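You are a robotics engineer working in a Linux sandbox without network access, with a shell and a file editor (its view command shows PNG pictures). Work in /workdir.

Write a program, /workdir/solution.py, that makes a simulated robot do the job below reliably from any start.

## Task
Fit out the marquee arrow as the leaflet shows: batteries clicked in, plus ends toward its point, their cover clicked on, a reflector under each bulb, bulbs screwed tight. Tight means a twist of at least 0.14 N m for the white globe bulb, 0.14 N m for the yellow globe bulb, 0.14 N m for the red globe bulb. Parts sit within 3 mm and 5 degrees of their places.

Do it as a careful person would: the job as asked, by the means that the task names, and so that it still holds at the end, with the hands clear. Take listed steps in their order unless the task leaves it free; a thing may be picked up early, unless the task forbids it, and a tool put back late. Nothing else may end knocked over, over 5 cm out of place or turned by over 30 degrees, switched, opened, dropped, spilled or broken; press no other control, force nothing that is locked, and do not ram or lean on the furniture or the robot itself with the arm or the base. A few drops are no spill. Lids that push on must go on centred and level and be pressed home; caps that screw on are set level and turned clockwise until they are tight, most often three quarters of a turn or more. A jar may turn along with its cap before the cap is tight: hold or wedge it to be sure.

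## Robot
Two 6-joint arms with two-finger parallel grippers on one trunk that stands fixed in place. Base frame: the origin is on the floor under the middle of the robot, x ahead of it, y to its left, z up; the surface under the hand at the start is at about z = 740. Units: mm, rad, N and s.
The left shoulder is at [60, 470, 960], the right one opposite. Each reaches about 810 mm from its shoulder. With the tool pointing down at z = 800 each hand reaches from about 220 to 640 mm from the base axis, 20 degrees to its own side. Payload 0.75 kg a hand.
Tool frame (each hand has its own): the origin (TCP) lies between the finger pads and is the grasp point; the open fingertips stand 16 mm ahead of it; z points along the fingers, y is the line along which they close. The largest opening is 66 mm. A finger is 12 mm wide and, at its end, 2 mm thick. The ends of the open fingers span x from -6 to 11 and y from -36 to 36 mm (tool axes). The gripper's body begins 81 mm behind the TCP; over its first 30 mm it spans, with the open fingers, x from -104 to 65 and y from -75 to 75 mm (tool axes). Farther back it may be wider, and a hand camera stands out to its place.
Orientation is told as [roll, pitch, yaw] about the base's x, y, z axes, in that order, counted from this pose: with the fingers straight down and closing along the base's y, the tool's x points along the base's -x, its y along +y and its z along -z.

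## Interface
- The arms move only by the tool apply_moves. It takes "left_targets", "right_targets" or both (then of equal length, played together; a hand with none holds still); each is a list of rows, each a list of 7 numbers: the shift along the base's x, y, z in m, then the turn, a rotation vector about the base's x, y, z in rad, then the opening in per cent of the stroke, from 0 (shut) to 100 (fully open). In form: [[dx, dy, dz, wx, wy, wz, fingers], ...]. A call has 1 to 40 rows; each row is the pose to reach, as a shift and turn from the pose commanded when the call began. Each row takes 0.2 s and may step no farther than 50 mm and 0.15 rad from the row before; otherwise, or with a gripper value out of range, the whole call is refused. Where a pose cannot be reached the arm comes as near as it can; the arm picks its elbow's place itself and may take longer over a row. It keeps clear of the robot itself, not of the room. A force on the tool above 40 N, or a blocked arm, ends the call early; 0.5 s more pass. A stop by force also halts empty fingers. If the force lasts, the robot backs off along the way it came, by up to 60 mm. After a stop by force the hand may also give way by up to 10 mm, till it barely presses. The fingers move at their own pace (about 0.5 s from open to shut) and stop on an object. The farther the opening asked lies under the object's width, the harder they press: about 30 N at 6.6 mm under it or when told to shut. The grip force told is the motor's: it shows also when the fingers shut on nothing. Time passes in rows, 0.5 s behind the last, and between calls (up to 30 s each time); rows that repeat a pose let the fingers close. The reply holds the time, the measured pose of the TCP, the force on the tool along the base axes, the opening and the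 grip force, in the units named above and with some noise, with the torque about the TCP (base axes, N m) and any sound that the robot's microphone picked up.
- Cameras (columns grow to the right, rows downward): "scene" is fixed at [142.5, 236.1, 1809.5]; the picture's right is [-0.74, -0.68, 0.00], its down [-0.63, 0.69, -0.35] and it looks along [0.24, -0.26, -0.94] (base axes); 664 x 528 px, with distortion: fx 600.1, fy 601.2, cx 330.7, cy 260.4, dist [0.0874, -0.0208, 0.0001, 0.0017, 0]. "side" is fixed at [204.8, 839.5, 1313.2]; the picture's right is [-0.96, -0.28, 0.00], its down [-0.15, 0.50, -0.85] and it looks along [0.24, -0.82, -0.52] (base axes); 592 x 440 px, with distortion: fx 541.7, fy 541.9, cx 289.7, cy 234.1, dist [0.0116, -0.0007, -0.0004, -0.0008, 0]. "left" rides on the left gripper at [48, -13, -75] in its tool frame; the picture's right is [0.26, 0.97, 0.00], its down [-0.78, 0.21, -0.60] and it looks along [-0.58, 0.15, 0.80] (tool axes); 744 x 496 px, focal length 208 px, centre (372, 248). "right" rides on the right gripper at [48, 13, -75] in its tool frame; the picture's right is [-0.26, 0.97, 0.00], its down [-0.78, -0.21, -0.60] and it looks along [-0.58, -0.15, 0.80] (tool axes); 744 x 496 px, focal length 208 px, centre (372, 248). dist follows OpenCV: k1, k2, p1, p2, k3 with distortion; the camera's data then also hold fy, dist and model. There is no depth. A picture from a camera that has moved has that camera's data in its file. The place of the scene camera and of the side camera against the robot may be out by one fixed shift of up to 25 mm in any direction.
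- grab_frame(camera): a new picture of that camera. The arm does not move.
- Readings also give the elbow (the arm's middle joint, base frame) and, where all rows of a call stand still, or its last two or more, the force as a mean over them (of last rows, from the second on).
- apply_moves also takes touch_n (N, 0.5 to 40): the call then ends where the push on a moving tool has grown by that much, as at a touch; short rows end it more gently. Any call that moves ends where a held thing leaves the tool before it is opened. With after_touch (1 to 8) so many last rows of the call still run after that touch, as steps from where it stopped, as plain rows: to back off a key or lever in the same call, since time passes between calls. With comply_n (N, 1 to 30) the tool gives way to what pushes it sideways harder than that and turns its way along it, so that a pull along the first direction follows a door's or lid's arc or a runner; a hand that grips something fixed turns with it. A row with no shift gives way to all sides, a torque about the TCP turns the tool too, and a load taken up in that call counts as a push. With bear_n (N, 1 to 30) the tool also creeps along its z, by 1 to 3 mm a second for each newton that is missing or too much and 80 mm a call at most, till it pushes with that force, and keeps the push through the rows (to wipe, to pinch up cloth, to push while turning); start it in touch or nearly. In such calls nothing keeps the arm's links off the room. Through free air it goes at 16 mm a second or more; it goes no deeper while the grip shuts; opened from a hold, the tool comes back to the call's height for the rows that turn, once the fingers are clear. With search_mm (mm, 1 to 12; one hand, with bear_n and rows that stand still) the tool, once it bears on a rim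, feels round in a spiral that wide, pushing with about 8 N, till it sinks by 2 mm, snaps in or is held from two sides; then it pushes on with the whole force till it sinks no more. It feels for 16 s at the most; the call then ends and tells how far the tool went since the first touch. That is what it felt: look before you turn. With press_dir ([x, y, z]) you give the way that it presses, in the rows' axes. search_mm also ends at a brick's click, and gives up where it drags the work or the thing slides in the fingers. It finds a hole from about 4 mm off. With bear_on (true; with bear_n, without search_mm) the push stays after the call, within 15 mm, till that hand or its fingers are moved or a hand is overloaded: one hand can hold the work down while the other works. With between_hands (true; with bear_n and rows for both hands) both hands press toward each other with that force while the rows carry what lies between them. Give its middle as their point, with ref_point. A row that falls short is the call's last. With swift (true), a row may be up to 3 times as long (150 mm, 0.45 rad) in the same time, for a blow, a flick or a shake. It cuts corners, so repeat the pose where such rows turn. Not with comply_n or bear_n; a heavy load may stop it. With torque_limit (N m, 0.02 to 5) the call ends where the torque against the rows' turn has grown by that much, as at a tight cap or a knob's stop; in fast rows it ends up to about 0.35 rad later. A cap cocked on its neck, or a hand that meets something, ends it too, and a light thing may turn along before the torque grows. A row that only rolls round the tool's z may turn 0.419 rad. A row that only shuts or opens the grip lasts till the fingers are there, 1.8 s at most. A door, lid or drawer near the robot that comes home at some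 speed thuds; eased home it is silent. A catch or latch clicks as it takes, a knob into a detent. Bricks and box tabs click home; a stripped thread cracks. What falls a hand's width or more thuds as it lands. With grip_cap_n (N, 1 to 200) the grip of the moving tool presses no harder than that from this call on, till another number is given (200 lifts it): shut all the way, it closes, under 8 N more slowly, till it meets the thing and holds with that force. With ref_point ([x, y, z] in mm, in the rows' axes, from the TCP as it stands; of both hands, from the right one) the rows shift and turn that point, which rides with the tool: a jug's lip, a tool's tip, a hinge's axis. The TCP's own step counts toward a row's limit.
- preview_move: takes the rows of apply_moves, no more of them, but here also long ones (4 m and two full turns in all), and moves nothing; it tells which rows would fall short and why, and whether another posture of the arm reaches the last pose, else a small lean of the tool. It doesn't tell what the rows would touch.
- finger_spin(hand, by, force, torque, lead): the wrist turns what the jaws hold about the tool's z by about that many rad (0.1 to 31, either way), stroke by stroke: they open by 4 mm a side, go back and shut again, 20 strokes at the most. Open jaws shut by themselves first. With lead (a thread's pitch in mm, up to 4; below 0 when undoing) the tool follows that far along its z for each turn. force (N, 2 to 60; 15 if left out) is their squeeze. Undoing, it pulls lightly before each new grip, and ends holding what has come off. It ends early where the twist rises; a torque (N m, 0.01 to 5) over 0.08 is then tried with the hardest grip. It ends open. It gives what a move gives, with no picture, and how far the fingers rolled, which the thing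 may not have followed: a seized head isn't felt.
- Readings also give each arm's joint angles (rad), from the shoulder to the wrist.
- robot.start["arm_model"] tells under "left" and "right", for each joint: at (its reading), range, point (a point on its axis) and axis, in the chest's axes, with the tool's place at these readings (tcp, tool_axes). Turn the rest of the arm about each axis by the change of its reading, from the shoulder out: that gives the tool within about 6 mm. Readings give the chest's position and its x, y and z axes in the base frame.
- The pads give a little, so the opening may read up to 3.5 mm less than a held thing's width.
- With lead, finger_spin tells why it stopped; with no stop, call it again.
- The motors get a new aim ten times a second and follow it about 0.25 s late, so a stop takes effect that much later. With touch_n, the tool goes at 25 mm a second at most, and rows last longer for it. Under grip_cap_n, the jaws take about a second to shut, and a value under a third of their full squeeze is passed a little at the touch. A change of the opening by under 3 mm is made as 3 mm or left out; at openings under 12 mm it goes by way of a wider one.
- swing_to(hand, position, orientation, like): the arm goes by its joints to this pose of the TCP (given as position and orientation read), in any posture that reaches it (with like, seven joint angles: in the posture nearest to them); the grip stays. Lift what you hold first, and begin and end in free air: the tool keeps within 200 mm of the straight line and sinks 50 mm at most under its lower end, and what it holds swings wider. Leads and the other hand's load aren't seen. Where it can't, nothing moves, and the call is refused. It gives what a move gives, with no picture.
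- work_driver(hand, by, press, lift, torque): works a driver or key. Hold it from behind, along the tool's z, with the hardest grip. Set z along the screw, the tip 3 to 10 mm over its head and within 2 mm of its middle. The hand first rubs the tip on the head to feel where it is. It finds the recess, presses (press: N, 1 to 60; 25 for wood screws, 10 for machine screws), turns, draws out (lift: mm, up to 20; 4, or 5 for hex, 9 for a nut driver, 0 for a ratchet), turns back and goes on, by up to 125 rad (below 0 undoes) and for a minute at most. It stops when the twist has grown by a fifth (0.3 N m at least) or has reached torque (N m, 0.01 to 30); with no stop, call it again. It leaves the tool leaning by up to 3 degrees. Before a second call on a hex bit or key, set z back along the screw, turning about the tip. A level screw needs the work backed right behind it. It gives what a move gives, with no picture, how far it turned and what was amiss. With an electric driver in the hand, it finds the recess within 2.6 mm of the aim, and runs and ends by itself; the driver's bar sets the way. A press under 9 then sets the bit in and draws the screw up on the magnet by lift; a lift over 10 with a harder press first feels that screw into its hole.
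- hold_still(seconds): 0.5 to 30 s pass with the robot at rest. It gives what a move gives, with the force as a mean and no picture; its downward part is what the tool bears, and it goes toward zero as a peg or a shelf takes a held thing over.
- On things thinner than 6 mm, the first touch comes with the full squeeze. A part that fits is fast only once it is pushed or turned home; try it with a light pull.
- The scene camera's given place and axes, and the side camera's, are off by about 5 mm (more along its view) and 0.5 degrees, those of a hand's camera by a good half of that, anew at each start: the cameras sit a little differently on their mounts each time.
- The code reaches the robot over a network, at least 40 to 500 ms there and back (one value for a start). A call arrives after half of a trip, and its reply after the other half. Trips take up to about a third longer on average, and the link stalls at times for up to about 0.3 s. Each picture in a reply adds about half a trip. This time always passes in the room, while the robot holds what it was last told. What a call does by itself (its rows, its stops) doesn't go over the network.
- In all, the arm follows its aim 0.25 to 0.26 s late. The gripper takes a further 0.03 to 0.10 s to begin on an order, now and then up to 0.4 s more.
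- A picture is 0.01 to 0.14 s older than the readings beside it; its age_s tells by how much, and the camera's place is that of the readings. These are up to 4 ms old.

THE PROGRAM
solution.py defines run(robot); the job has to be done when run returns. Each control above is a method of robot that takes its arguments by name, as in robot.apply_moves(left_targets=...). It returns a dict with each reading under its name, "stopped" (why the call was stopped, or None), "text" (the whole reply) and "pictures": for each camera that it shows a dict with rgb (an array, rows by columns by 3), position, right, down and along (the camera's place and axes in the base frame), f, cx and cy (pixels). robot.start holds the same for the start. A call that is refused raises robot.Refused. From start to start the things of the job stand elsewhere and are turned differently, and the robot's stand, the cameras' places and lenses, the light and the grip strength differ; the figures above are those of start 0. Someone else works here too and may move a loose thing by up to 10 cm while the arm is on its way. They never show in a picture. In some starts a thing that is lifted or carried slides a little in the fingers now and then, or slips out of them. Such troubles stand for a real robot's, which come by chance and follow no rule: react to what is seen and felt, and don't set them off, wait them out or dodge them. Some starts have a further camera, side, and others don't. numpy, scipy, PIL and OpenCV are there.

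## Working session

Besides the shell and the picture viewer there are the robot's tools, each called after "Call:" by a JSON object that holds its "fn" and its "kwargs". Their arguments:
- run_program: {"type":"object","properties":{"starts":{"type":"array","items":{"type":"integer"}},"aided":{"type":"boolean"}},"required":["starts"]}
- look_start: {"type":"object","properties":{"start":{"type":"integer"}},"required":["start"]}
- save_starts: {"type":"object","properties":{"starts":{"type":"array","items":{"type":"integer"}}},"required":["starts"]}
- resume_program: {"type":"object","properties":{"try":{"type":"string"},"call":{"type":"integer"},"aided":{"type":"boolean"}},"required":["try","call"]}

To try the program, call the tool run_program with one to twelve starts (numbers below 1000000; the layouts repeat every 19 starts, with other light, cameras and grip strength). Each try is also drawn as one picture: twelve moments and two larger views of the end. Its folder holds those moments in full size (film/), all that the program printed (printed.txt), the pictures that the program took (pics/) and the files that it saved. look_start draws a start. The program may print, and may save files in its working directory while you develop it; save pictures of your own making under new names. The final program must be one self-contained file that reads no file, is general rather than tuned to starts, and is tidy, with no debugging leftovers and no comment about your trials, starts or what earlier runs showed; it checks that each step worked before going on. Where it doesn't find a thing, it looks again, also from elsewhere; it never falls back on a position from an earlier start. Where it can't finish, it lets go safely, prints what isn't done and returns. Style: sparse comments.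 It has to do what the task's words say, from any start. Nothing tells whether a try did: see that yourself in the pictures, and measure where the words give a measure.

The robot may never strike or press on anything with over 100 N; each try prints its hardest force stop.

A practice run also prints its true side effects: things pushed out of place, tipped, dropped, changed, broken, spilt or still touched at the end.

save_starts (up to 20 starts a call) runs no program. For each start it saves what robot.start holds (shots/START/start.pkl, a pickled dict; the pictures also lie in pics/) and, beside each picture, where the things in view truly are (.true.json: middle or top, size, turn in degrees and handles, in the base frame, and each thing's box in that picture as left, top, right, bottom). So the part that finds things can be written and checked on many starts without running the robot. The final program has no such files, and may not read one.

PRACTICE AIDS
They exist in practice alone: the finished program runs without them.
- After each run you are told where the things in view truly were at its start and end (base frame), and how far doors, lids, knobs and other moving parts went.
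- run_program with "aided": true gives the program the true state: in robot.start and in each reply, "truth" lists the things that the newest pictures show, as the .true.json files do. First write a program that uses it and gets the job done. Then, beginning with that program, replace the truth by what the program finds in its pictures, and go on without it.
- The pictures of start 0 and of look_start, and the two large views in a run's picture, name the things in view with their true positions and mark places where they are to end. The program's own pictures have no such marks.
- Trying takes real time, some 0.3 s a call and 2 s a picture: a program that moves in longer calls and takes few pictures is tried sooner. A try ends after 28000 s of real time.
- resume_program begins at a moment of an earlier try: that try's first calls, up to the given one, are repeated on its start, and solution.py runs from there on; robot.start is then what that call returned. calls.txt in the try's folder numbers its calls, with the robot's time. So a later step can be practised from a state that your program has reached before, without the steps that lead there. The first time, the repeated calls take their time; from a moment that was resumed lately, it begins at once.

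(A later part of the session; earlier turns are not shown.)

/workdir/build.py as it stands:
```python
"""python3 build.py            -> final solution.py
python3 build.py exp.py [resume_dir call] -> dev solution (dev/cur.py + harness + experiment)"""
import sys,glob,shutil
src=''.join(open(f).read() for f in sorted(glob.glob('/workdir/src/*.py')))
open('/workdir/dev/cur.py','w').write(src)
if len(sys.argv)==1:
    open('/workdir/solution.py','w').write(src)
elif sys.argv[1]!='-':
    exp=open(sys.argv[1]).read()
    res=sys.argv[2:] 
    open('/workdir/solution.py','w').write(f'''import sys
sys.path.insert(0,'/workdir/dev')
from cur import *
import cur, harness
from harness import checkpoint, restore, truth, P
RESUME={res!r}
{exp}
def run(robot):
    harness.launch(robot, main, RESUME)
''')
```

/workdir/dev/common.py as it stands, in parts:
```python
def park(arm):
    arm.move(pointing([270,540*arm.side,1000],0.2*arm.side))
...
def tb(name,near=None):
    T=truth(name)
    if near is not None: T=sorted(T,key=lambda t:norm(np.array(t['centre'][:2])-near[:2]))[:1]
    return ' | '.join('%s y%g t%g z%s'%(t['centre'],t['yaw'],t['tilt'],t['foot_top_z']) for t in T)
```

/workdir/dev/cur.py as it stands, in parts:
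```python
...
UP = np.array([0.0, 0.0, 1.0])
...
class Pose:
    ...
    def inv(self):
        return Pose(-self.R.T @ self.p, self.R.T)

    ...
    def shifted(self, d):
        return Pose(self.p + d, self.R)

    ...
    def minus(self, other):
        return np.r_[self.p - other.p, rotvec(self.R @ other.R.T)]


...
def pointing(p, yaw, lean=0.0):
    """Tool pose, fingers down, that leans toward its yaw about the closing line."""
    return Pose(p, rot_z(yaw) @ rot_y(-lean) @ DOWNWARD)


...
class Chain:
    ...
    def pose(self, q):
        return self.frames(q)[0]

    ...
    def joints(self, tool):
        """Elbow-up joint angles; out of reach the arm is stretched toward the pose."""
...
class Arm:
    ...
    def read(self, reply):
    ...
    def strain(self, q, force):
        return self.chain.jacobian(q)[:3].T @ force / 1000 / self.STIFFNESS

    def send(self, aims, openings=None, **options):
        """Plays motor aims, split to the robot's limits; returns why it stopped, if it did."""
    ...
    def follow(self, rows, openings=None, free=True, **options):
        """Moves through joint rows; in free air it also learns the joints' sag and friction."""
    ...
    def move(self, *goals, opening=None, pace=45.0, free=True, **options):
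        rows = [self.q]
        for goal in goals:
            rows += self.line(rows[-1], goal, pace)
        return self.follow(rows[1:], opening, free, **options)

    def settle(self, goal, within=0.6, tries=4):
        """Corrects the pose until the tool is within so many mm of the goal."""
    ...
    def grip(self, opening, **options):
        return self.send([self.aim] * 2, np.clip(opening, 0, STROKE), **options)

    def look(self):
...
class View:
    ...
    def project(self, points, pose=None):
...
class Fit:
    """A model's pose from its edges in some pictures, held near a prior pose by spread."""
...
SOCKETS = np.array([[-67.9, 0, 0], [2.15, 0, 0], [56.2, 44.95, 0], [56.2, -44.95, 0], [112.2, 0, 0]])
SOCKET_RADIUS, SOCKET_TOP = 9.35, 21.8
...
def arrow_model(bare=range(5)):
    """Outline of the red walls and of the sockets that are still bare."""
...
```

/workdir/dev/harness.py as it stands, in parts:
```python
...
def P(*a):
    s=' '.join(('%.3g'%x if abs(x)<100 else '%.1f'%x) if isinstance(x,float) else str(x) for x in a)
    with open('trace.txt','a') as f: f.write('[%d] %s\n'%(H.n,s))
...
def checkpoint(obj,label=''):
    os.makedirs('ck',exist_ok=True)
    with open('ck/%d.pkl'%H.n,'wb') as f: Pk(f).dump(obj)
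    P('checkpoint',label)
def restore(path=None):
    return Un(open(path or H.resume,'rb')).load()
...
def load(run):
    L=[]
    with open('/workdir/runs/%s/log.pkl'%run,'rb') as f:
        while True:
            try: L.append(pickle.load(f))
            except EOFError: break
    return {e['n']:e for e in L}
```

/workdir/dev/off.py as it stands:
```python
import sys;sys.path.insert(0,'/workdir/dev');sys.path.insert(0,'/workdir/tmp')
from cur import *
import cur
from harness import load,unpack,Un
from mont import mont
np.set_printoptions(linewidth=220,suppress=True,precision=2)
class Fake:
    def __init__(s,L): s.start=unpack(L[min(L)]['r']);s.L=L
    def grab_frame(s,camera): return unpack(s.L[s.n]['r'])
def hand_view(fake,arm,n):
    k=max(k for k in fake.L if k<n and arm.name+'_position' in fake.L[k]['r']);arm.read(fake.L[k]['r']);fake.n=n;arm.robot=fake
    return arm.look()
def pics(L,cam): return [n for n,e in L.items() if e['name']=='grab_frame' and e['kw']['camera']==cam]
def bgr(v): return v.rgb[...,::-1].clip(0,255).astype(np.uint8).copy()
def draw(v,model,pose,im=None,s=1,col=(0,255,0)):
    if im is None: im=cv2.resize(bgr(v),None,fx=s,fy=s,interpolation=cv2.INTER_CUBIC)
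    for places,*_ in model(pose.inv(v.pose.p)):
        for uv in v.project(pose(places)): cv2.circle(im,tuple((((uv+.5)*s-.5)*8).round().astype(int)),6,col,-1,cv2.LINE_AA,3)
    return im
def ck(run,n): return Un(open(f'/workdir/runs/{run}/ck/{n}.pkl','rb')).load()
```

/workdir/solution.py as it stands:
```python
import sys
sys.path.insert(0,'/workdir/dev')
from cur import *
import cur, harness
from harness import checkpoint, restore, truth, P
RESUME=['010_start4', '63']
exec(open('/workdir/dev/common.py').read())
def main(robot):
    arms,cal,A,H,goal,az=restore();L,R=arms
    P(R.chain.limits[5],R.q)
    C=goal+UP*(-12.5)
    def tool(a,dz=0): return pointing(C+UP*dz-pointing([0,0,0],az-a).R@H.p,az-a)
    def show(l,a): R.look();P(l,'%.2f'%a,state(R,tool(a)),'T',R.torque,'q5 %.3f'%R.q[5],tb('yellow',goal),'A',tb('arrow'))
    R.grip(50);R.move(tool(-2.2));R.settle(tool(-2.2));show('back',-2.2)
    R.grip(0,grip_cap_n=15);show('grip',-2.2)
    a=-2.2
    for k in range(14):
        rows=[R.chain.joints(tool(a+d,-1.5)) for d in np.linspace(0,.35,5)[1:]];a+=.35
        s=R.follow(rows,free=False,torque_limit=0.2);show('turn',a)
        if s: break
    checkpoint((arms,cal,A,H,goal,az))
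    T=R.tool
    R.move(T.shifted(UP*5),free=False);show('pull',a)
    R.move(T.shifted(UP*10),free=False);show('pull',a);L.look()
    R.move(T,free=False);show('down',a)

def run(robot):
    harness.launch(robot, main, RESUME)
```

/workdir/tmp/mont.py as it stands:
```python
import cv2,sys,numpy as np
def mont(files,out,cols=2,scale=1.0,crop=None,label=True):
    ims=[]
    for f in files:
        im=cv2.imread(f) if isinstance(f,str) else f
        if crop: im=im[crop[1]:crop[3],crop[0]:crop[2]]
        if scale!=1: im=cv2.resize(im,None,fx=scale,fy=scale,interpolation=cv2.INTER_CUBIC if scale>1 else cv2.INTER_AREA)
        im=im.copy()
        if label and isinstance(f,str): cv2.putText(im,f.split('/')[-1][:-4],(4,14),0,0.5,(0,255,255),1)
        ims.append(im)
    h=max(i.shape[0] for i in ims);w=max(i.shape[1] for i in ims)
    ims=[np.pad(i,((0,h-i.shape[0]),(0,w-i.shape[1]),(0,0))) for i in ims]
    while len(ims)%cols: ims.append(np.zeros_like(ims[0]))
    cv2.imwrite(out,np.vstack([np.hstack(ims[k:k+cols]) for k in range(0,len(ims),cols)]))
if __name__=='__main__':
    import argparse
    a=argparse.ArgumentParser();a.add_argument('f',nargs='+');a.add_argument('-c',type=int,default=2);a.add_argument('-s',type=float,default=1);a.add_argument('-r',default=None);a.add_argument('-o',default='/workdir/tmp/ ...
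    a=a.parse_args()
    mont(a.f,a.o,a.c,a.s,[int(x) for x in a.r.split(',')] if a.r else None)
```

```bash
cd /workdir; cat runs/011_start4/trace.txt | cut -c1-320
```

```text
[63] [-3.05  3.05] [ 0.73  0.71  1.4   0.04  1.08 -0.11]
[70] back -2.20 p [ 420.8 -130.5  793.1] F [-2.4 -2.6  0. ] w 50.6 err [-0.   0.5  0.7  1.2 -1.3  0.1] T [ 0.04 -0.02 -0.05] q5 -2.302 [414.0, -132.0, 781.0] y108 t0 z[752.0, 810.0] A [413.0, -20.0, 752.0] y-90 t0 z[740.0, 765.0]
[72] grip -2.20 p [ 420.4 -129.6  793.2] F [-5.3 -4.   1.9] w 36.3 err [-0.4  1.4  0.9  1.8  1.   6.4] T [ 0.03 -0.1  -0.05] q5 -2.309 [413.0, -131.0, 781.0] y108 t4 z[751.0, 812.0] A [413.0, -20.0, 752.0] y-90 t0 z[740.0, 765.0]
[74] turn -1.85 p [ 421.9 -129.4  793.2] F [-5.7 -3.8  1.9] w 36.3 err [ 0.7  0.9  0.8  2.3 -5.7  6. ] T [0.   0.01 0.08] q5 -1.956 [414.0, -131.0, 781.0] y88 t3 z[751.0, 812.0] A [413.0, -20.0, 752.0] y-90 t0 z[740.0, 765.0]
[76] turn -1.50 p [ 423.1 -128.8  793.3] F [-1.2 -1.7  0.5] w 36.3 err [ 1.3  0.9  0.9  5.8 -6.2 -1.2] T [-0.04  0.07  0.06] q5 -1.602 [414.0, -131.0, 781.0] y67 t3 z[751.0, 812.0] A [413.0, -20.0, 752.0] y-90 t0 z[740.0, 765.0]
[78] turn -1.15 p [ 423.9 -128.6  793.3] F [ 0.1 -0.3  1.3] w 36.3 err [ 1.2  0.8  1.   7.5 -5.9 -5.1] T [-0.02  0.06  0.09] q5 -1.250 [414.0, -131.0, 781.0] y47 t3 z[751.0, 812.0] A [413.0, -20.0, 752.0] y-90 t0 z[740.0, 765.0]
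[80] turn -0.80 p [ 424.6 -128.8  793.3] F [-2.7 -2.   2. ] w 36.3 err [ 1.1  0.6  0.9  1.1 -7.6  1.1] T [-0.07  0.06  0.07] q5 -0.902 [414.0, -132.0, 781.0] y28 t3 z[751.0, 812.0] A [413.0, -20.0, 752.0] y-90 t0 z[740.0, 765.0]
[82] turn -0.45 p [ 425.7 -129.8  793.2] F [-2.5 -2.2  2.6] w 36.3 err [ 1.5 -0.   0.8  4.1 -5.6 -0.8] T [-0.1   0.03  0.11] q5 -0.556 [414.0, -132.0, 781.0] y7 t4 z[751.0, 812.0] A [413.0, -20.0, 752.0] y-90 t0 z[740.0, 765.0]
[84] turn -0.10 p [ 426.7 -130.5  793.1] F [-0.2 -1.2  4.5] w 36.3 err [ 1.9 -0.3  0.8  4.1 -6.4 -3.5] T [-0.09  0.    0.13] q5 -0.206 [414.0, -132.0, 781.0] y-13 t4 z[751.0, 812.0] A [413.0, -20.0, 752.0] y-90 t0 z[740.0, 765.0]
[86] turn 0.25 p [ 427.3 -131.4  793.1] F [-1.4 -2.9  4.3] w 36.3 err [ 2.1 -0.4  0.8  2.5 -6.4 -6.9] T [-0.01  0.    0.11] q5 0.147 [414.0, -132.0, 781.0] y-33 t4 z[751.0, 812.0] A [413.0, -20.0, 752.0] y-90 t0 z[740.0, 765.0]
[88] turn 0.60 p [ 427.3 -133.   793. ] F [6.2 4.2 0. ] w 36.3 err [ 1.9 -1.1  0.7  3.7 -2.9 -0.8] T [-0.04 -0.07  0.11] q5 0.485 [414.0, -133.0, 781.0] y-53 t4 z[751.0, 812.0] A [413.0, -20.0, 752.0] y-90 t0 z[740.0, 765.0]
[90] turn 0.95 p [ 426.3 -134.2  793.2] F [ 3.2  2.3 -1.3] w 36.1 err [ 1.1 -1.6  0.9 -2.1 -6.8 -0.4] T [ 0.02 -0.04  0.04] q5 0.841 [414.0, -133.0, 781.0] y-73 t4 z[751.0, 812.0] A [413.0, -20.0, 752.0] y-90 t0 z[740.0, 765.0]
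[92] turn 1.30 p [ 425.1 -135.   793.3] F [ 6.9  3.9 -0.1] w 36.1 err [ 0.3 -1.6  0.9 -0.7 -6.   3.6] T [-0.17  0.07  0.14] q5 1.186 [413.0, -133.0, 781.0] y-93 t4 z[751.0, 812.0] A [413.0, -20.0, 752.0] y-90 t0 z[740.0, 765.0]
[94] turn 1.65 p [ 424.1 -135.5  793.1] F [5.9 3.6 1. ] w 36.1 err [-0.  -1.7  0.8 -2.1 -3.4  3. ] T [-0.19  0.13  0.11] q5 1.537 [413.0, -133.0, 781.0] y-113 t4 z[751.0, 812.0] A [413.0, -20.0, 752.0] y-90 t0 z[740.0, 765.0]
[96] turn 2.00 p [ 422.6 -135.4  793. ] F [6.6 4.3 1.4] w 36.1 err [-0.7 -1.3  0.6 -0.9 -2.   4.1] T [-0.13  0.15  0.1 ] q5 1.886 [412.0, -133.0, 781.0] y-133 t4 z[751.0, 812.0] A [413.0, -20.0, 752.0] y-90 t0 z[740.0, 765.0]
[98] turn 2.35 p [ 421.2 -134.9  792.9] F [5.5 4.3 0. ] w 36.1 err [-1.3 -0.8  0.5 -0.3 -1.5 -3. ] T [-0.07  0.16  0.06] q5 2.245 [412.0, -132.0, 781.0] y-153 t4 z[751.0, 812.0] A [413.0, -20.0, 752.0] y-90 t0 z[740.0, 765.0]
[100] turn 2.70 p [ 420.4 -134.3  793. ] F [ 4.2  3.6 -1.7] w 36.1 err [-1.4 -0.5  0.7 -1.9  0.1  3.1] T [ 0.03 -0.03  0.08] q5 2.591 [412.0, -132.0, 781.0] y-173 t3 z[751.0, 812.0] A [413.0, -20.0, 752.0] y-90 t0 z[740.0, 765.0]
[100] checkpoint 
[102] pull 2.70 p [ 419.6 -134.7  796.9] F [ 0.8  0.9 -4.2] w 36.1 err [-2.2 -0.9  4.5 -3.7  2.5 -3. ] T [ 0.06 -0.07  0.  ] q5 2.597 [412.0, -132.0, 785.0] y-173 t3 z[755.0, 816.0] A [413.0, -20.0, 752.0] y-90 t0 z[740.0, 765.0]
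[104] pull 2.70 p [ 419.7 -134.1  802.2] F [ 0.4  0.2 -3.7] w 36.1 err [-2.1 -0.3  9.8 -3.3  3.  -2.5] T [-0.02  0.09 -0.07] q5 2.597 [412.0, -132.0, 791.0] y-173 t3 z[760.0, 821.0] A [413.0, -20.0, 752.0] y-90 t0 z[740.0, 765.0]
[107] down 2.70 p [ 419.7 -134.8  794.5] F [-0.7  1.1  2.5] w 36.1 err [-2.1 -1.   2.1 -1.7 -3.4  5.1] T [ 0.    0.07 -0.05] q5 2.591 [411.0, -132.0, 783.0] y-173 t4 z[752.0, 813.0] A [413.0, -20.0, 752.0] y-90 t0 z[740.0, 765.0]
[107] end; real 55 s cpu 2 s
```

```bash
cd /workdir; cat > tmp/a.py <<'E'
from off import *
import harness
L=load('010_start4');harness.H=F=Fake(L)
arms,cal,A,H,goal,az=ck('010_start4',63)
ims=[]
for run,ns in (('010_start4',(62,65,67,69,71)),('011_start4',(105,))):
  L=load(run);F=Fake(L)
  for n in ns:
    v=hand_view(F,arms[0],n)
    a=Fit([v],arrow_model(range(4)),A,[3,3,3,.01,.01,.02],(5,3,2))
    p=a.pose(SOCKETS[4]+UP*48)
    f=Fit([v],globe_model,Pose(p),[2,2,3,.01,.01,.01],(4,3,2));print(n,a.score,a.pose.inv(f.pose.p),f.score,f.doubt)
    uv=v.project(a.pose(SOCKETS[4]+UP*22))
    im=cv2.getRectSubPix(bgr(v),(40,40),tuple(uv));ims.append(cv2.resize(im,None,fx=8,fy=8,interpolation=cv2.INTER_CUBIC)[::-1,::-1])
cv2.imwrite('tmp/m.png',np.vstack([np.hstack(ims[:3]),np.hstack(ims[3:])]))
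E
./py tmp/a.py; grep -h -A8 '"red marquee' shots/4/pics/000_scene.true.json | head -40; python3 -c "
import json;d=json.load(open('/workdir/shots/4/pics/000_scene.true.json'));print(d.keys() if isinstance(d,dict) else [t['name'] for t in d]);print(str(d)[:1500])"
```

```text
62 0.6329113924050633 [111.76   0.56  48.29] 0.4722222222222222 [0.63 1.8  0.48 0.01 0.01 0.01]
65 0.6196581196581197 [112.09   0.47  47.72] 0.4166666666666667 [0.42 1.71 0.45 0.01 0.01 0.01]
67 0.6282051282051282 [112.39   0.56  47.55] 0.5555555555555556 [0.53 1.83 0.4  0.01 0.01 0.01]
69 0.6196581196581197 [112.49   0.08  47.38] 0.6111111111111112 [0.36 1.72 0.32 0.01 0.01 0.01]
71 0.6440677966101694 [111.59   1.73  48.35] 0.4166666666666667 [0.53 1.8  0.55 0.01 0.01 0.01]
105 0.6752136752136753 [112.21   0.87  49.33] 0.1388888888888889 [0.77 1.9  0.98 0.01 0.01 0.01]
{"time_s": 0.0, "things": [{"name": "red marquee arrow", "centre": [413.0, -20.0, 752.0], "size": [380.0, 230.0, 25.0], "yaw": -90.0, "tilt": 0, "foot_top_z": [740.0, 765.0], "box": [224, 194, 336, 343]}, {"name": "silver reflector", "centre": [366.0, 392.0, 752.0], "size": [48.0, 48.0, 16.0], "yaw": 90.0, "tilt": 0, "foot_top_z": [744.0, 760.0], "box": [187, 422, 213, 447]}, {"name": "silver reflector", "centre": [365.0, 314.0, 752.0], "size": [48.0, 48.0, 16.0], "yaw": 90.0, "tilt": 0, "foot_top_z": [744.0, 760.0], "box": [209, 389, 234, 414]}, {"name": "silver reflector", "centre": [365.0, 236.0, 752.0], "size": [48.0, 48.0, 16.0], "yaw": 90.0, "tilt": 0, "foot_top_z": [744.0, 760.0], "box": [231, 358, 254, 381]}, {"name": "silver reflector", "centre": [498.0, 343.0, 752.0], "size": [48.0, 48.0, 16.0], "yaw": -150.0, "tilt": 0, "foot_top_z": [744.0, 760.0], "box": [150, 367, 176, 390]}, {"name": "silver reflector", "centre": [460.0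, 271.0, 752.0], "size": [48.0, 48.0, 16.0], "yaw": 90.0, "tilt": 0, "foot_top_z": [744.0, 760.0], "box": [185, 347, 209, 371]}, {"name": "green battery", "centre": [281.0, 384.0, 751.0], "size": [50.0, 14.0, 14.0], "yaw": -90.0, "tilt": 0, "foot_top_z": [744.0, 758.0], "box": [225, 441, 244, 467]}, {"name": "green battery", "centre": [280.0, 314.0, 751.0], "size": [50.0, 14.0, 14.0], "yaw": 90.0, "tilt": 0, "foot_top_z": [744.0, 758.0], "box": [246, 411, 264, 435]}, {"name": "green battery", "centre": [280.0, 244.0, 751.0], "size": [50.0, 14.0, 14.0], "yaw": -90.0, "tilt": 0, "foot_top_z": [744.0, 758.0], "box": [264, 383, 283, 407]}, {"name": "battery cover", "centre": [317.0, -327.0, 754.0], "size": [65.0, 57.0, 20.0], "yaw": -80.0, "tilt": 0, "foot_top_z": [744.0, 764.0], "box": [387, 175, 405, 192]}, {"name": "white globe bulb", "centre": [388.0, -395.0, 775.0], "size": [40.0, 40.0, 58.0], "yaw": 90.0, "tilt": 0, "foot_top_z": [746.0, 804.0], "box": [377, 122, 394, 139]}, {"name": "white globe bulb", "centre": [550.0, -263.0, 755.0], "size": [40.0, 40.0, 58.0], "yaw": 94.0, "tilt": 69, "foot_top_z": [723.0, 787.0], "box": [289, 133, 306, 158]}, {"name": "yellow globe bulb", "centre": [478.0, -429.0, 775.0], "size": [40.0, 40.0, 58.0], "yaw": 90.0, "tilt": 0, "foot_top_z": [746.0, 804.0], "box": [353, 90, 370, 109]}, {"name": "yellow globe bulb", "centre": [388.0, -315.0, 775.0], "size": [40.0, 40.0, 58.0], "yaw": 90.0, "tilt": 0, "foot_top_z": [746.0, 804.0]}, {"name": "red globe bulb", "centre": [627.0, -331.0, 762.0], "size": [40.0, 40.0, 58.0], "yaw": 160.0, "tilt": 112, "foot_top_z": [725.0, 799.0], "box": [274, 97, 298, 114]}, {"name": "bulb tray", "centre": [388.0, -355.0, 749.0], "size": [230.0, 280.0, 19.0], "yaw": -90.0, "tilt": 0, "foot_top_z": [740.0, 759.0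], "box": [317, 84, 444, 220]}]}
dict_keys(['time_s', 'things'])
{'time_s': 0.0, 'things': [{'name': 'red marquee arrow', 'centre': [413.0, -20.0, 752.0], 'size': [380.0, 230.0, 25.0], 'yaw': -90.0, 'tilt': 0, 'foot_top_z': [740.0, 765.0], 'box': [224, 194, 336, 343]}, {'name': 'silver reflector', 'centre': [366.0, 392.0, 752.0], 'size': [48.0, 48.0, 16.0], 'yaw': 90.0, 'tilt': 0, 'foot_top_z': [744.0, 760.0], 'box': [187, 422, 213, 447]}, {'name': 'silver reflector', 'centre': [365.0, 314.0, 752.0], 'size': [48.0, 48.0, 16.0], 'yaw': 90.0, 'tilt': 0, 'foot_top_z': [744.0, 760.0], 'box': [209, 389, 234, 414]}, {'name': 'silver reflector', 'centre': [365.0, 236.0, 752.0], 'size': [48.0, 48.0, 16.0], 'yaw': 90.0, 'tilt': 0, 'foot_top_z': [744.0, 760.0], 'box': [231, 358, 254, 381]}, {'name': 'silver reflector', 'centre': [498.0, 343.0, 752.0], 'size': [48.0, 48.0, 16.0], 'yaw': -150.0, 'tilt': 0, 'foot_top_z': [744.0, 760.0], 'box': [150, 367, 176, 390]}, {'name': 'silver reflector', 'centre': [460.0, 271.0, 752.0], 'size': [48.0, 48.0, 16.0], 'yaw': 90.0, 'tilt': 0, 'foot_top_z': [744.0, 760.0], 'box': [185, 347, 209, 371]}, {'name': 'green battery', 'centre': [281.0, 384.0, 751.0], 'size': [50.0, 14.0, 14.0], 'yaw': -90.0, 'tilt': 0, 'foot_top_z': [744.0, 758.0], 'box': [225, 441, 244, 467]}, {'name': 'green battery', 'centre': [280.0, 314.0, 751.0], 'size': [50.0, 14.0, 14.0], 'yaw': 90.0, 'tilt': 0, 'foot_top_z': [744.0, 758.0], 'box': [246, 411, 264, 435]}, {'name': 'green battery', 'centre': [280.0, 244.0, 751.0], 'size': [50.0, 14.0, 
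```

View /workdir/tmp/m.png

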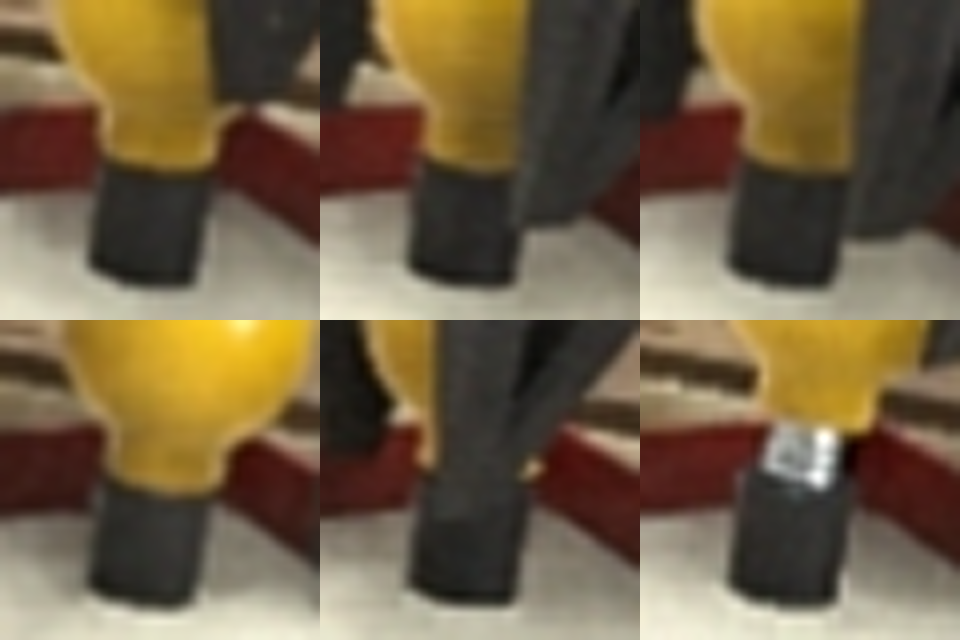

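```bash
cd /workdir; cat > dev/e7.py <<'E'
exec(open('/workdir/dev/common.py').read())
def main(robot):
    arms,cal,A,H,goal,az=restore();L,R=arms
    C=goal+UP*(-12.5)
    def tool(a,dz=0): return pointing(C+UP*dz-pointing([0,0,0],az-a).R@H.p,az-a)
    def show(l,a): R.look();P(l,'%.2f'%a,'e',(R.tool.minus(tool(a))*[1,1,1,1e3,1e3,1e3]).round(1),'Fz',R.force[2],'Tz',R.torque[2],'lag %.0f'%((R.aim-R.q)[5]*1e3),tb('yellow',goal),'A',tb('arrow')[:28])
    def turn(a,b,step=.35):
        while a<b:
            rows=[R.chain.joints(tool(a+d,-2.5)) for d in np.linspace(0,step,5)[1:]];a+=step
            s=R.follow(rows,free=False,torque_limit=0.2);show('turn',a)
            if s: break
        return a
    def pull(a):
        T=R.tool
        R.move(T.shifted(UP*5),free=False);show('pull',a)
        R.move(T.shifted(UP*10),free=False);show('pull',a)
        R.move(tool(a,-1.5),free=False);show('down',a)
    a=turn(0,1);pull(a)
    a=turn(a,2.7);pull(a)
    checkpoint((arms,cal,A,H,goal,az))
    R.grip(50);R.move(tool(-2.2));R.settle(tool(-2.2));show('back',-2.2)
    R.grip(0,grip_cap_n=15);show('grip',-2.2)
    a=turn(-2.2,2.6);pull(a)
E
python3 build.py dev/e7.py 010_start4 63
```

```text
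(no output)
```

Call:
{"fn": "resume_program", "kwargs": {"try": "010_start4", "call": 63, "aided": true}}

```text
start 4: the program ran to its end; ended at 182 s after 72 calls; force stops 0; side effects: al bulb3 is still touched; picture: runs/012_start4/film.png
truly, at the start (base frame, mm): red marquee arrow middle [413.0, -20.0, 752.0], turned -90.0 degrees; silver reflector middle [366.0, 392.0, 752.0], turned 90.0 degrees; silver reflector middle [365.0, 314.0, 752.0], turned 90.0 degrees; silver reflector middle [365.0, 236.0, 752.0], turned 90.0 degrees; silver reflector middle [498.0, 343.0, 752.0], turned -150.0 degrees; silver reflector middle [460.0, 271.0, 752.0], turned 90.0 degrees; green battery middle [281.0, 384.0, 751.0], turned -90.0 degrees; green battery middle [280.0, 314.0, 751.0], turned 90.0 degrees; green battery middle [280.0, 244.0, 751.0], turned -90.0 degrees; battery cover middle [317.0, -327.0, 754.0], turned -80.0 degrees; white globe bulb middle [388.0, -395.0, 775.0], turned 90.0 degrees; white globe bulb middle [550.0, -263.0, 755.0], turned 94.0 degrees; yellow globe bulb middle [478.0, -429.0, 775.0], turned 90.0 degrees; yellow globe bulb middle [388.0, -315.0, 775.0], turned 90.0 degrees; red globe bulb middle [627.0, -331.0, 762.0], turned 160.0 degrees; bulb tray middle [388.0, -355.0, 749.0], turned -90.0 degrees
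truly, at the end (base frame, mm): red marquee arrow middle [413.0, -20.0, 752.0], turned -90.0 degrees; silver reflector middle [366.0, 392.0, 752.0], turned 90.0 degrees; silver reflector middle [365.0, 314.0, 752.0], turned 90.0 degrees; silver reflector middle [365.0, 236.0, 752.0], turned 90.0 degrees; silver reflector middle [498.0, 343.0, 752.0], turned -150.0 degrees; silver reflector middle [460.0, 271.0, 752.0], turned 90.0 degrees; green battery middle [281.0, 384.0, 751.0], turned -90.0 degrees; green battery middle [280.0, 314.0, 751.0], turned 90.0 degrees; green battery middle [280.0, 244.0, 751.0], turned -90.0 degrees; battery cover middle [317.0, -327.0, 754.0], turned -80.0 degrees; white globe bulb middle [388.0, -395.0, 775.0], turned 90.0 degrees; white globe bulb middle [550.0, -263.0, 755.0], turned 94.0 degrees; yellow globe bulb middle [478.0, -429.0, 775.0], turned 90.0 degrees; yellow globe bulb middle [413.0, -131.0, 783.0], turned 27.0 degrees; red globe bulb middle [627.0, -331.0, 762.0], turned 160.0 degrees; bulb tray middle [388.0, -355.0, 749.0], turned -90.0 degrees
```

```bash
cd /workdir; cat runs/012_start4/trace.txt | sed 's/\.0\([],]\)/\1/g; s/  */ /g' | cut -c1-220
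```

```text
[65] turn 0.35 e [-0.6 0.7 0.7 7.5 -4.9 0.4] Fz -0.3 Tz 0.09 lag 9 [413, -132, 781] y88 t0 z[752, 810] A [413, -20, 752] y-90 t
[67] turn 0.70 e [ 0.5 0.6 0.9 4.5 -7.9 2.3] Fz -1.5 Tz 0.04 lag 9 [414, -132, 781] y68 t0 z[752, 810] A [413, -20, 752] y-90 t
[69] turn 1.05 e [ 0.8 0.6 0.9 9.2 -10.3 -1.8] Fz 0 Tz 0.06 lag 7 [414, -132, 781] y48 t1 z[752, 810] A [413, -20, 752] y-90 t
[71] pull 1.05 e [ 0.3 0.4 5.9 10. -9.7 -2. ] Fz -3.5 Tz 0 lag 7 [413, -132, 786] y48 t1 z[757, 815] A [413, -20, 752] y-90 t
[73] pull 1.05 e [ 0.8 -0.6 11.2 7.5 -12.5 -5.1] Fz -2.7 Tz 0.05 lag 3 [414, -133, 791] y47 t0 z[762, 821] A [413, -20, 752] y-90 t
[75] down 1.05 e [ 0.3 0.2 1. 6.6 -6. -3.4] Fz 2.9 Tz 0 lag -4 [413, -132, 781] y48 t1 z[752, 810] A [413, -20, 752] y-90 t
[77] turn 1.40 e [ 0.7 0.7 1.1 2.5 -10.1 6.2] Fz 0.2 Tz 0.04 lag 10 [413, -131, 781] y28 t1 z[752, 810] A [413, -20, 752] y-90 t
[79] turn 1.75 e [ 1.1 0.3 0.8 2.9 -6.9 0.5] Fz -1.2 Tz 0.1 lag 8 [414, -132, 781] y8 t1 z[752, 810] A [413, -20, 752] y-90 t
[81] turn 2.10 e [ 1. -0.1 0.8 6.5 -5.4 -0.4] Fz -0.9 Tz 0.09 lag 11 [414, -132, 781] y-12 t1 z[752, 810] A [413, -20, 752] y-90 t
[83] turn 2.45 e [ 0.7 -0.7 0.8 -0. -8.2 -0.1] Fz -1.8 Tz 0.06 lag 5 [413, -132, 781] y-32 t1 z[752, 810] A [413, -20, 752] y-90 t
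[85] turn 2.80 e [ 0.9 -0.6 0.7 1.1 -5.7 4. ] Fz 7.7 Tz 0.16 lag 12 [413, -132, 781] y-52 t1 z[752, 810] A [413, -20, 752] y-90 t
[87] pull 2.80 e [-0. -0.9 5.4 -1. -0.8 -4.5] Fz -4.2 Tz 0.01 lag 4 [413, -133, 786] y-53 t0 z[757, 815] A [413, -20, 752] y-90 t
[89] pull 2.80 e [ 0.1 -0.9 9.4 -5.3 -6.4 6.3] Fz -4.2 Tz -0.04 lag -5 [413, -133, 790] y-52 t0 z[761, 819] A [413, -20, 752] y-90 t
[91] down 2.80 e [ 1.1 0.5 1.6 -0. -5.7 6.8] Fz 1 Tz 0.04 lag -1 [413, -131, 782] y-52 t1 z[752, 811] A [413, -20, 752] y-90 t
[91] checkpoint 
[99] back -2.20 e [-0.8 -0.3 -0.4 0.2 -1.4 -0.5] Fz 1.7 Tz 0.01 lag 7 [413, -132, 781] y-52 t0 z[752, 810] A [413, -20, 752] y-90 t
[101] grip -2.20 e [-1.6 -0.8 -0.8 -2.5 1.7 -3.1] Fz 2.4 Tz 0.04 lag 4 [413, -132, 781] y-53 t0 z[752, 810] A [413, -20, 752] y-90 t
[103] turn -1.85 e [-0.7 0.1 -0.9 0.1 2.6 3. ] Fz 2.4 Tz 0.12 lag 13 [414, -132, 781] y-72 t0 z[752, 810] A [413, -20, 752] y-90 t
[105] turn -1.50 e [-0.7 0.6 -1. 0.4 0.2 -2.9] Fz 3.2 Tz 0.08 lag 5 [414, -132, 781] y-93 t0 z[752, 810] A [413, -20, 752] y-90 t
[107] turn -1.15 e [-0.6 0.6 -0.8 1.1 -2.9 7.2] Fz 1 Tz 0.09 lag 13 [413, -133, 781] y-112 t0 z[752, 810] A [413, -20, 752] y-90 t
[109] turn -0.80 e [-0.6 1. -0.9 2.6 0. -0.1] Fz 0.8 Tz 0.08 lag 9 [413, -133, 781] y-133 t0 z[752, 810] A [413, -20, 752] y-90 t
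[111] turn -0.45 e [ 0.2 0.7 -0.8 1.9 -1.2 4.3] Fz 0.8 Tz 0.07 lag 13 [413, -133, 781] y-152 t0 z[752, 810] A [413, -20, 752] y-90 t
[113] turn -0.10 e [ 1. 0.7 -0.8 3.6 -8.8 3.2] Fz 7.3 Tz 0.13 lag 9 [413, -132, 781] y-173 t0 z[752, 810] A [413, -20, 752] y-90 t
[115] turn 0.25 e [ 0.7 0.4 -0.8 4.6 -1.9 2.8] Fz 5.3 Tz 0.11 lag 14 [412, -132, 781] y167 t0 z[752, 810] A [413, -20, 752] y-90 t
[117] turn 0.60 e [ 0.7 -0.1 -0.8 4.6 -9.7 1.7] Fz -2.1 Tz 0.03 lag 9 [413, -133, 781] y147 t1 z[752, 810] A [413, -20, 752] y-90 t
[119] turn 0.95 e [ 0.7 -0.3 -1. 4.2 -6.1 0.5] Fz -2.6 Tz 0.09 lag 10 [412, -132, 781] y127 t0 z[752, 810] A [413, -20, 752] y-90 t
[121] turn 1.30 e [ 0.5 -0.5 -0.8 1.5 -4.3 -2.6] Fz -2.3 Tz 0.06 lag 6 [412, -132, 781] y107 t0 z[752, 810] A [413, -20, 752] y-90 t
[123] turn 1.65 e [ 0.4 -0.6 -0.9 -0.4 -3.6 -3.4] Fz -2.4 Tz 0.02 lag 4 [412, -132, 781] y87 t0 z[752, 810] A [413, -20, 752] y-90 t
[125] turn 2.00 e [ 0.3 -0.7 -0.8 0.2 -3.5 0.5] Fz -1.7 Tz 0.1 lag 9 [412, -131, 781] y67 t0 z[752, 810] A [413, -20, 752] y-90 t
[127] turn 2.35 e [ 0.6 -0.6 -0.7 -1.4 -3.6 -4.5] Fz -2.2 Tz 0.09 lag 3 [413, -131, 781] y47 t1 z[752, 810] A [413, -20, 752] y-90 t
[129] turn 2.70 e [-0.1 -1. -0.9 -2.5 1.1 -3.5] Fz -2.6 Tz 0.05 lag 6 [413, -131, 781] y27 t1 z[752, 810] A [413, -20, 752] y-90 t
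[131] pull 2.70 e [-0.4 -1.2 4.2 -4.1 2. -4.2] Fz -4.2 Tz 0.04 lag 5 [413, -132, 786] y27 t1 z[757, 816] A [413, -20, 752] y-90 t
[133] pull 2.70 e [-0.9 -1.4 9.1 -7.8 4.9 -3.4] Fz -4.8 Tz -0.04 lag -3 [412, -132, 791] y27 t1 z[762, 821] A [413, -20, 752] y-90 t
[135] down 2.70 e [ 0. -0.1 1.2 -3.2 -2.4 -0.3] Fz 2.5 Tz -0.02 lag -6 [413, -131, 783] y27 t2 z[753, 813] A [413, -20, 752] y-90 t
[135] end; real 100 s cpu 2 s
```

```bash
cd /workdir; cat > dev/e7.py <<'E'
exec(open('/workdir/dev/common.py').read())
def main(robot):
    arms,cal,A,H,goal,az=restore();L,R=arms
    C=goal+UP*(-12.5)
    def tool(a,dz=0): return pointing(C+UP*dz-pointing([0,0,0],az-a).R@H.p,az-a)
    def show(l,a): R.look();P(l,'%.2f'%a,'e',(R.tool.minus(tool(a))*[1,1,1,1e3,1e3,1e3]).round(1),'Fz',R.force[2],'Tz',R.torque[2],'lag %.0f'%((R.aim-R.q)[5]*1e3),tb('yellow',goal),'A',tb('arrow')[:28])
    def turn(a,b,F,step=.7):
        while a<b:
            rows=[R.chain.joints(tool(a+d,0)) for d in np.linspace(0,step,8)[1:]];a+=step
            aims,_=R.aims(rows)
            s=R.send([m+R.strain(q,-UP*F) for m,q in zip(aims,rows)],torque_limit=0.2);show('turn',a)
            if s: break
        return a,s
    def pull(a):
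        R.move(tool(a,5),free=False);show('pull',a)
        R.move(tool(a,10),free=False);show('pull',a)
        R.move(tool(a,-1.5),free=False);show('down',a)
    a,s=turn(0,2.7,10)
    for k in range(2):
        if s: break
        R.move(tool(a),free=False)
        R.grip(50);R.move(tool(-2.2));R.settle(tool(-2.2));show('back',-2.2)
        R.grip(0,grip_cap_n=15);show('grip',-2.2)
        a,s=turn(-2.2,2.6,10)
    checkpoint((arms,cal,A,H,goal,az));L.look()
    pull(a)
E
python3 build.py dev/e7.py 010_start4 63
```

```text
(no output)
```

Call:
{"fn": "resume_program", "kwargs": {"try": "010_start4", "call": 63, "aided": true}}

```text
start 4: the program ran to its end; ended at 197 s after 61 calls; force stops 0; side effects: al bulb3 is still touched; picture: runs/013_start4/film.png
truly, at the start (base frame, mm): red marquee arrow middle [413.0, -20.0, 752.0], turned -90.0 degrees; silver reflector middle [366.0, 392.0, 752.0], turned 90.0 degrees; silver reflector middle [365.0, 314.0, 752.0], turned 90.0 degrees; silver reflector middle [365.0, 236.0, 752.0], turned 90.0 degrees; silver reflector middle [498.0, 343.0, 752.0], turned -150.0 degrees; silver reflector middle [460.0, 271.0, 752.0], turned 90.0 degrees; green battery middle [281.0, 384.0, 751.0], turned -90.0 degrees; green battery middle [280.0, 314.0, 751.0], turned 90.0 degrees; green battery middle [280.0, 244.0, 751.0], turned -90.0 degrees; battery cover middle [317.0, -327.0, 754.0], turned -80.0 degrees; white globe bulb middle [388.0, -395.0, 775.0], turned 90.0 degrees; white globe bulb middle [550.0, -263.0, 755.0], turned 94.0 degrees; yellow globe bulb middle [478.0, -429.0, 775.0], turned 90.0 degrees; yellow globe bulb middle [388.0, -315.0, 775.0], turned 90.0 degrees;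 red globe bulb middle [627.0, -331.0, 762.0], turned 160.0 degrees; bulb tray middle [388.0, -355.0, 749.0], turned -90.0 degrees
truly, at the end (base frame, mm): red marquee arrow middle [413.0, -20.0, 752.0], turned -90.0 degrees; silver reflector middle [366.0, 392.0, 752.0], turned 90.0 degrees; silver reflector middle [365.0, 314.0, 752.0], turned 90.0 degrees; silver reflector middle [365.0, 236.0, 752.0], turned 90.0 degrees; silver reflector middle [498.0, 343.0, 752.0], turned -150.0 degrees; silver reflector middle [460.0, 271.0, 752.0], turned 90.0 degrees; green battery middle [281.0, 384.0, 751.0], turned -90.0 degrees; green battery middle [280.0, 314.0, 751.0], turned 90.0 degrees; green battery middle [280.0, 244.0, 751.0], turned -90.0 degrees; battery cover middle [317.0, -327.0, 754.0], turned -80.0 degrees; white globe bulb middle [388.0, -395.0, 775.0], turned 90.0 degrees; white globe bulb middle [550.0, -263.0, 755.0], turned 94.0 degrees; yellow globe bulb middle [478.0, -429.0, 775.0], turned 90.0 degrees; yellow globe bulb middle [413.0, -133.0, 782.0], turned 106.0 degrees; red globe bulb middle [627.0, -331.0, 762.0], turned 160.0 degrees; bulb tray middle [388.0, -355.0, 749.0], turned -90.0 degrees
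```

```bash
cd /workdir; cat > tr <<'E'
#!/bin/bash
# tr RUN [tail lines]
cat /workdir/runs/$1*/trace.txt | sed 's/\.0\([],]\)/\1/g; s/  */ /g; s/\[ /[/g; s/ \]/]/g' | cut -c1-${W:-230} | tail -${2:-1000}
E
mv tr trc; chmod +x trc; ./trc 013
```

```text
[65] turn 0.70 e [-0.6 -0.5 0.7 5.2 -6.8 -2.4] Fz 6.6 Tz 0.13 lag 5 [413, -133, 781] y68 t0 z[752, 810] A [413, -20, 752] y-90 t
[67] turn 1.40 e [0.1 -0.8 0.7 4.2 -5.4 -1.7] Fz 5.7 Tz 0.08 lag 8 [413, -133, 781] y28 t0 z[752, 810] A [413, -20, 752] y-90 t
[69] turn 2.10 e [0.1 -1. 0.8 2.8 -8.1 0.9] Fz 5.4 Tz 0.15 lag 8 [413, -133, 781] y-12 t0 z[752, 810] A [413, -20, 752] y-90 t
[71] turn 2.80 e [0. -1.2 1. 0.5 -4.3 -3.3] Fz 4.3 Tz 0.14 lag 5 [413, -133, 781] y-53 t0 z[752, 810] A [413, -20, 752] y-90 t
[80] back -2.20 e [-0.8 -0.5 -0.8 -3.7 -1.4 3.4] Fz -3.2 Tz 0.07 lag 8 [412, -132, 781] y-53 t0 z[752, 810] A [413, -20, 752] y-90 t
[82] grip -2.20 e [-1.1 -0.4 -0.6 -2.6 -0.8 2.6] Fz -0.5 Tz 0.03 lag 7 [412, -132, 781] y-53 t0 z[752, 810] A [413, -20, 752] y-90 t
[84] turn -1.50 e [0.1 -1. -0.6 0.2 0.9 -3.1] Fz 10.5 Tz 0.17 lag 7 [413, -133, 781] y-93 t0 z[752, 810] A [413, -20, 752] y-90 t
[86] turn -0.80 e [-0.6 -0.7 -0.7 -1.8 -1.8 2.] Fz 12.6 Tz 0.14 lag 7 [413, -133, 781] y-133 t0 z[752, 810] A [413, -20, 752] y-90 t
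[88] turn -0.10 e [-0.1 -0.3 -0.4 0.5 -1.6 2.7] Fz 11.7 Tz 0.19 lag 10 [413, -133, 781] y-173 t0 z[752, 810] A [413, -20, 752] y-90 t
[90] turn 0.60 e [-0.3 -0.7 -0.5 3.2 -5. -3.] Fz 2.2 Tz 0.07 lag 4 [413, -133, 781] y147 t0 z[752, 810] A [413, -20, 752] y-90 t
[92] turn 1.30 e [-0.1 -0.7 -0.7 2.7 -5.1 1.] Fz 3.9 Tz 0.08 lag 8 [412, -133, 781] y107 t0 z[752, 810] A [413, -20, 752] y-90 t
[94] turn 2.00 e [0.2 -1.2 -0.6 1.5 -4.6 -4.5] Fz 3.4 Tz 0.14 lag 3 [413, -133, 781] y66 t0 z[752, 810] A [413, -20, 752] y-90 t
[96] turn 2.70 e [0.1 -1.7 -0.9 0.1 -3.5 -2.2] Fz 6 Tz 0.12 lag 6 [413, -133, 781] y26 t0 z[752, 810] A [413, -20, 752] y-90 t
[101] back -2.20 e [0.4 -0.5 0.3 -3.2 -0.3 3.1] Fz 1.3 Tz -0.05 lag -1 [413, -132, 781] y26 t0 z[752, 810] A [413, -20, 752] y-90 t
[103] grip -2.20 e [0.7 -0.5 0.5 -2.9 -1.3 7.9] Fz -0.6 Tz 0.01 lag 4 [412, -132, 781] y27 t0 z[752, 810] A [413, -20, 752] y-90 t
[105] turn -1.50 e [0.1 -1.5 0.3 -3.2 -1.3 7.3] Fz 12.2 Tz 0.15 lag 14 [412, -132, 781] y-14 t0 z[752, 810] A [413, -20, 752] y-90 t
[107] turn -0.80 e [-1. -1.2 0.3 -1.6 0.3 4.5] Fz 11.3 Tz 0.18 lag 12 [412, -132, 781] y-54 t0 z[752, 810] A [413, -20, 752] y-90 t
[109] turn -0.10 e [-1.6 -0.2 0.4 0.8 0. 4.8] Fz 12 Tz 0.14 lag 11 [413, -131, 781] y-94 t0 z[752, 810] A [413, -20, 752] y-90 t
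[111] turn 0.60 e [-2.2 0.1 -0. 1.9 0.5 7.4] Fz 6.7 Tz 0.09 lag 14 [412, -132, 781] y-134 t0 z[752, 810] A [413, -20, 752] y-90 t
[113] turn 1.30 e [-1.1 0.1 0.2 3.6 -5.2 4.5] Fz 3.8 Tz 0.12 lag 10 [413, -133, 781] y-174 t0 z[752, 810] A [413, -20, 752] y-90 t
[115] turn 2.00 e [-0.3 0.2 0. 3. -5.2 -0.7] Fz 4.2 Tz 0.11 lag 5 [413, -133, 781] y146 t0 z[752, 810] A [413, -20, 752] y-90 t
[117] turn 2.70 e [0.5 -0.3 -0. 2.8 -5.8 0.9] Fz 4.8 Tz 0.12 lag 8 [412, -133, 781] y106 t1 z[752, 810] A [413, -20, 752] y-90 t
[117] checkpoint 
[120] pull 2.70 e [-0. 0.5 4.8 -0.4 0.5 -0.2] Fz -4.4 Tz 0.03 lag 7 [412, -133, 786] y106 t1 z[757, 816] A [413, -20, 752] y-90 t
[122] pull 2.70 e [0.8 0.3 11.1 2.4 -2.4 0.6] Fz -3.3 Tz -0.04 lag -1 [413, -133, 792] y106 t1 z[763, 822] A [413, -20, 752] y-90 t
[124] down 2.70 e [0.5 -0.3 1.2 4.2 -4.2 -0.6] Fz 1.8 Tz 0.05 lag 8 [413, -133, 782] y106 t1 z[752, 811] A [413, -20, 752] y-90 t
[124] end; real 140 s cpu 2 s
```

```bash
cd /workdir; cat > dev/e7.py <<'E'
exec(open('/workdir/dev/common.py').read())
def main(robot):
    arms,cal,A,H,goal,az=restore();L,R=arms
    park(L)
    def tool(a,dz=0): return pointing(C+UP*dz-pointing([0,0,0],az-a).R@H.p,az-a)
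    def show(l,a): R.look();P(l,'%.2f'%a,'e',(R.tool.minus(tool(a))*[1,1,1,1e3,1e3,1e3]).round(1),'Fz',R.force[2],'Tz',R.torque[2],'lag %.0f'%((R.aim-R.q)[5]*1e3),tb('yellow',C),'A',tb('arrow')[:28])
    def turn(a,b,F,step=.7):
        while a<b:
            rows=[R.chain.joints(tool(a+d,0)) for d in np.linspace(0,step,8)[1:]];a+=step
            aims,_=R.aims(rows)
            s=R.send([m+R.strain(q,-UP*F) for m,q in zip(aims,rows)],torque_limit=0.2);show('turn',a)
            if s: break
        return a,s
    def pull(a):
        R.move(tool(a,5),free=False);show('pull',a)
        R.move(tool(a,10),free=False);show('pull',a)
    for k in (2,3):
        R.move(R.tool.shifted(UP*25))
        C=A(SOCKETS[k]+UP*(SOCKET_TOP+38-12.5))
        R.move(tool(-2.2,30));R.move(tool(-2.2,18),pace=10);R.settle(tool(-2.2,18));show('over',-2.2)
        R.move(tool(-2.2,0),pace=8,free=False);show('in',-2.2)
        checkpoint((arms,cal,A,H,C,az))
        a,s=turn(-2.2,2.6,4)
        checkpoint((arms,cal,A,H,C,az))
        pull(a)
        if R.tool.minus(tool(a))[2]<7 or s: break
E
python3 build.py dev/e7.py 010_start4 63
```

```text
(no output)
```

Call:
{"fn": "resume_program", "kwargs": {"try": "010_start4", "call": 63, "aided": true}}

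```text
start 4: the program ran to its end; ended at 144 s after 29 calls; force stops 0; side effects: al bulb3 is still touched; picture: runs/014_start4/film.png
truly, at the start (base frame, mm): red marquee arrow middle [413.0, -20.0, 752.0], turned -90.0 degrees; silver reflector middle [366.0, 392.0, 752.0], turned 90.0 degrees; silver reflector middle [365.0, 314.0, 752.0], turned 90.0 degrees; silver reflector middle [365.0, 236.0, 752.0], turned 90.0 degrees; silver reflector middle [498.0, 343.0, 752.0], turned -150.0 degrees; silver reflector middle [460.0, 271.0, 752.0], turned 90.0 degrees; green battery middle [281.0, 384.0, 751.0], turned -90.0 degrees; green battery middle [280.0, 314.0, 751.0], turned 90.0 degrees; green battery middle [280.0, 244.0, 751.0], turned -90.0 degrees; battery cover middle [317.0, -327.0, 754.0], turned -80.0 degrees; white globe bulb middle [388.0, -395.0, 775.0], turned 90.0 degrees; white globe bulb middle [550.0, -263.0, 755.0], turned 94.0 degrees; yellow globe bulb middle [478.0, -429.0, 775.0], turned 90.0 degrees; yellow globe bulb middle [388.0, -315.0, 775.0], turned 90.0 degrees; red globe bulb middle [627.0, -331.0, 762.0], turned 160.0 degrees; bulb tray middle [388.0, -355.0, 749.0], turned -90.0 degrees
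truly, at the end (base frame, mm): red marquee arrow middle [412.0, -20.0, 753.0], turned -90.0 degrees; silver reflector middle [366.0, 392.0, 752.0], turned 90.0 degrees; silver reflector middle [365.0, 314.0, 752.0], turned 90.0 degrees; silver reflector middle [365.0, 236.0, 752.0], turned 90.0 degrees; silver reflector middle [498.0, 343.0, 752.0], turned -150.0 degrees; silver reflector middle [460.0, 271.0, 752.0], turned 90.0 degrees; green battery middle [281.0, 384.0, 751.0], turned -90.0 degrees; green battery middle [280.0, 314.0, 751.0], turned 90.0 degrees; green battery middle [280.0, 244.0, 751.0], turned -90.0 degrees; battery cover middle [317.0, -327.0, 754.0], turned -80.0 degrees; white globe bulb middle [388.0, -395.0, 775.0], turned 90.0 degrees; white globe bulb middle [550.0, -263.0, 755.0], turned 94.0 degrees; yellow globe bulb middle [478.0, -429.0, 775.0], turned 90.0 degrees; yellow globe bulb middle [456.0, -76.0, 788.0], turned -47.0 degrees; red globe bulb middle [627.0, -331.0, 762.0], turned 160.0 degrees; marquee arrow leaflet middle [739.0, -53.0, 873.0], turned -99.0 degrees
```

```bash
cd /workdir; ./trc 014
```

```text
[72] over -2.20 e [0.2 -0.2 19. 0.3 -0.2 1.8] Fz -2.4 Tz 0.05 lag 11 [458, -76, 799] y-126 t0 z[770, 828] A [413, -20, 752] y-90 t
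[74] in -2.20 e [0.6 -0.6 9.9 0.4 -6.7 0.4] Fz 10.8 Tz 0.06 lag 8 [459, -76, 790] y-126 t0 z[761, 819] A [413, -20, 752] y-90 t
[74] checkpoint 
[76] turn -1.50 e [0.3 -0.2 9.3 0.7 -5.3 2.1] Fz 13.4 Tz 0.08 lag 10 [459, -76, 790] y-166 t0 z[761, 819] A [413, -20, 752] y-90 t
[78] turn -0.80 e [0.2 0.1 8.7 3.4 -4.4 1.6] Fz 12.6 Tz 0.11 lag 10 [459, -76, 789] y154 t0 z[760, 818] A [413, -20, 752] y-90 t
[80] turn -0.10 e [0.2 0.5 8.4 4.6 -6. 3.8] Fz 12.8 Tz 0.14 lag 12 [459, -76, 789] y114 t0 z[760, 818] A [413, -20, 752] y-90 t
[82] turn 0.60 e [0.5 0.4 7.9 6.3 -10.1 0.9] Fz 6.4 Tz 0.12 lag 8 [459, -76, 789] y73 t0 z[760, 818] A [413, -20, 752] y-90 t
[84] turn 1.30 e [0.8 0.7 7.6 7.5 -9.3 4.] Fz 4.2 Tz 0.12 lag 12 [459, -76, 788] y33 t0 z[759, 817] A [413, -20, 752] y-90 t
[86] turn 2.00 e [1. 0.2 7.1 8. -7.7 0.6] Fz 4.9 Tz 0.13 lag 11 [459, -76, 788] y-7 t0 z[759, 817] A [413, -20, 752] y-90 t
[88] turn 2.70 e [0.9 -0.1 6.6 5.8 -7.8 -3.7] Fz 5.3 Tz 0.07 lag 6 [459, -76, 788] y-47 t0 z[759, 817] A [413, -20, 752] y-90 t
[88] checkpoint 
[90] pull 2.70 e [0.8 -0. 6.7 0.4 -5.3 5.] Fz -0.2 Tz -0.09 lag 2 [459, -76, 788] y-47 t0 z[759, 817] A [413, -20, 752] y-90 t
[92] pull 2.70 e [-1.5 -0.6 6.6 -8.3 2.5 3.2] Fz -7.4 Tz 0.04 lag 8 [456, -76, 788] y-47 t0 z[759, 817] A [412, -20, 753] y-90 t
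[92] end; real 67 s cpu 1 s
```

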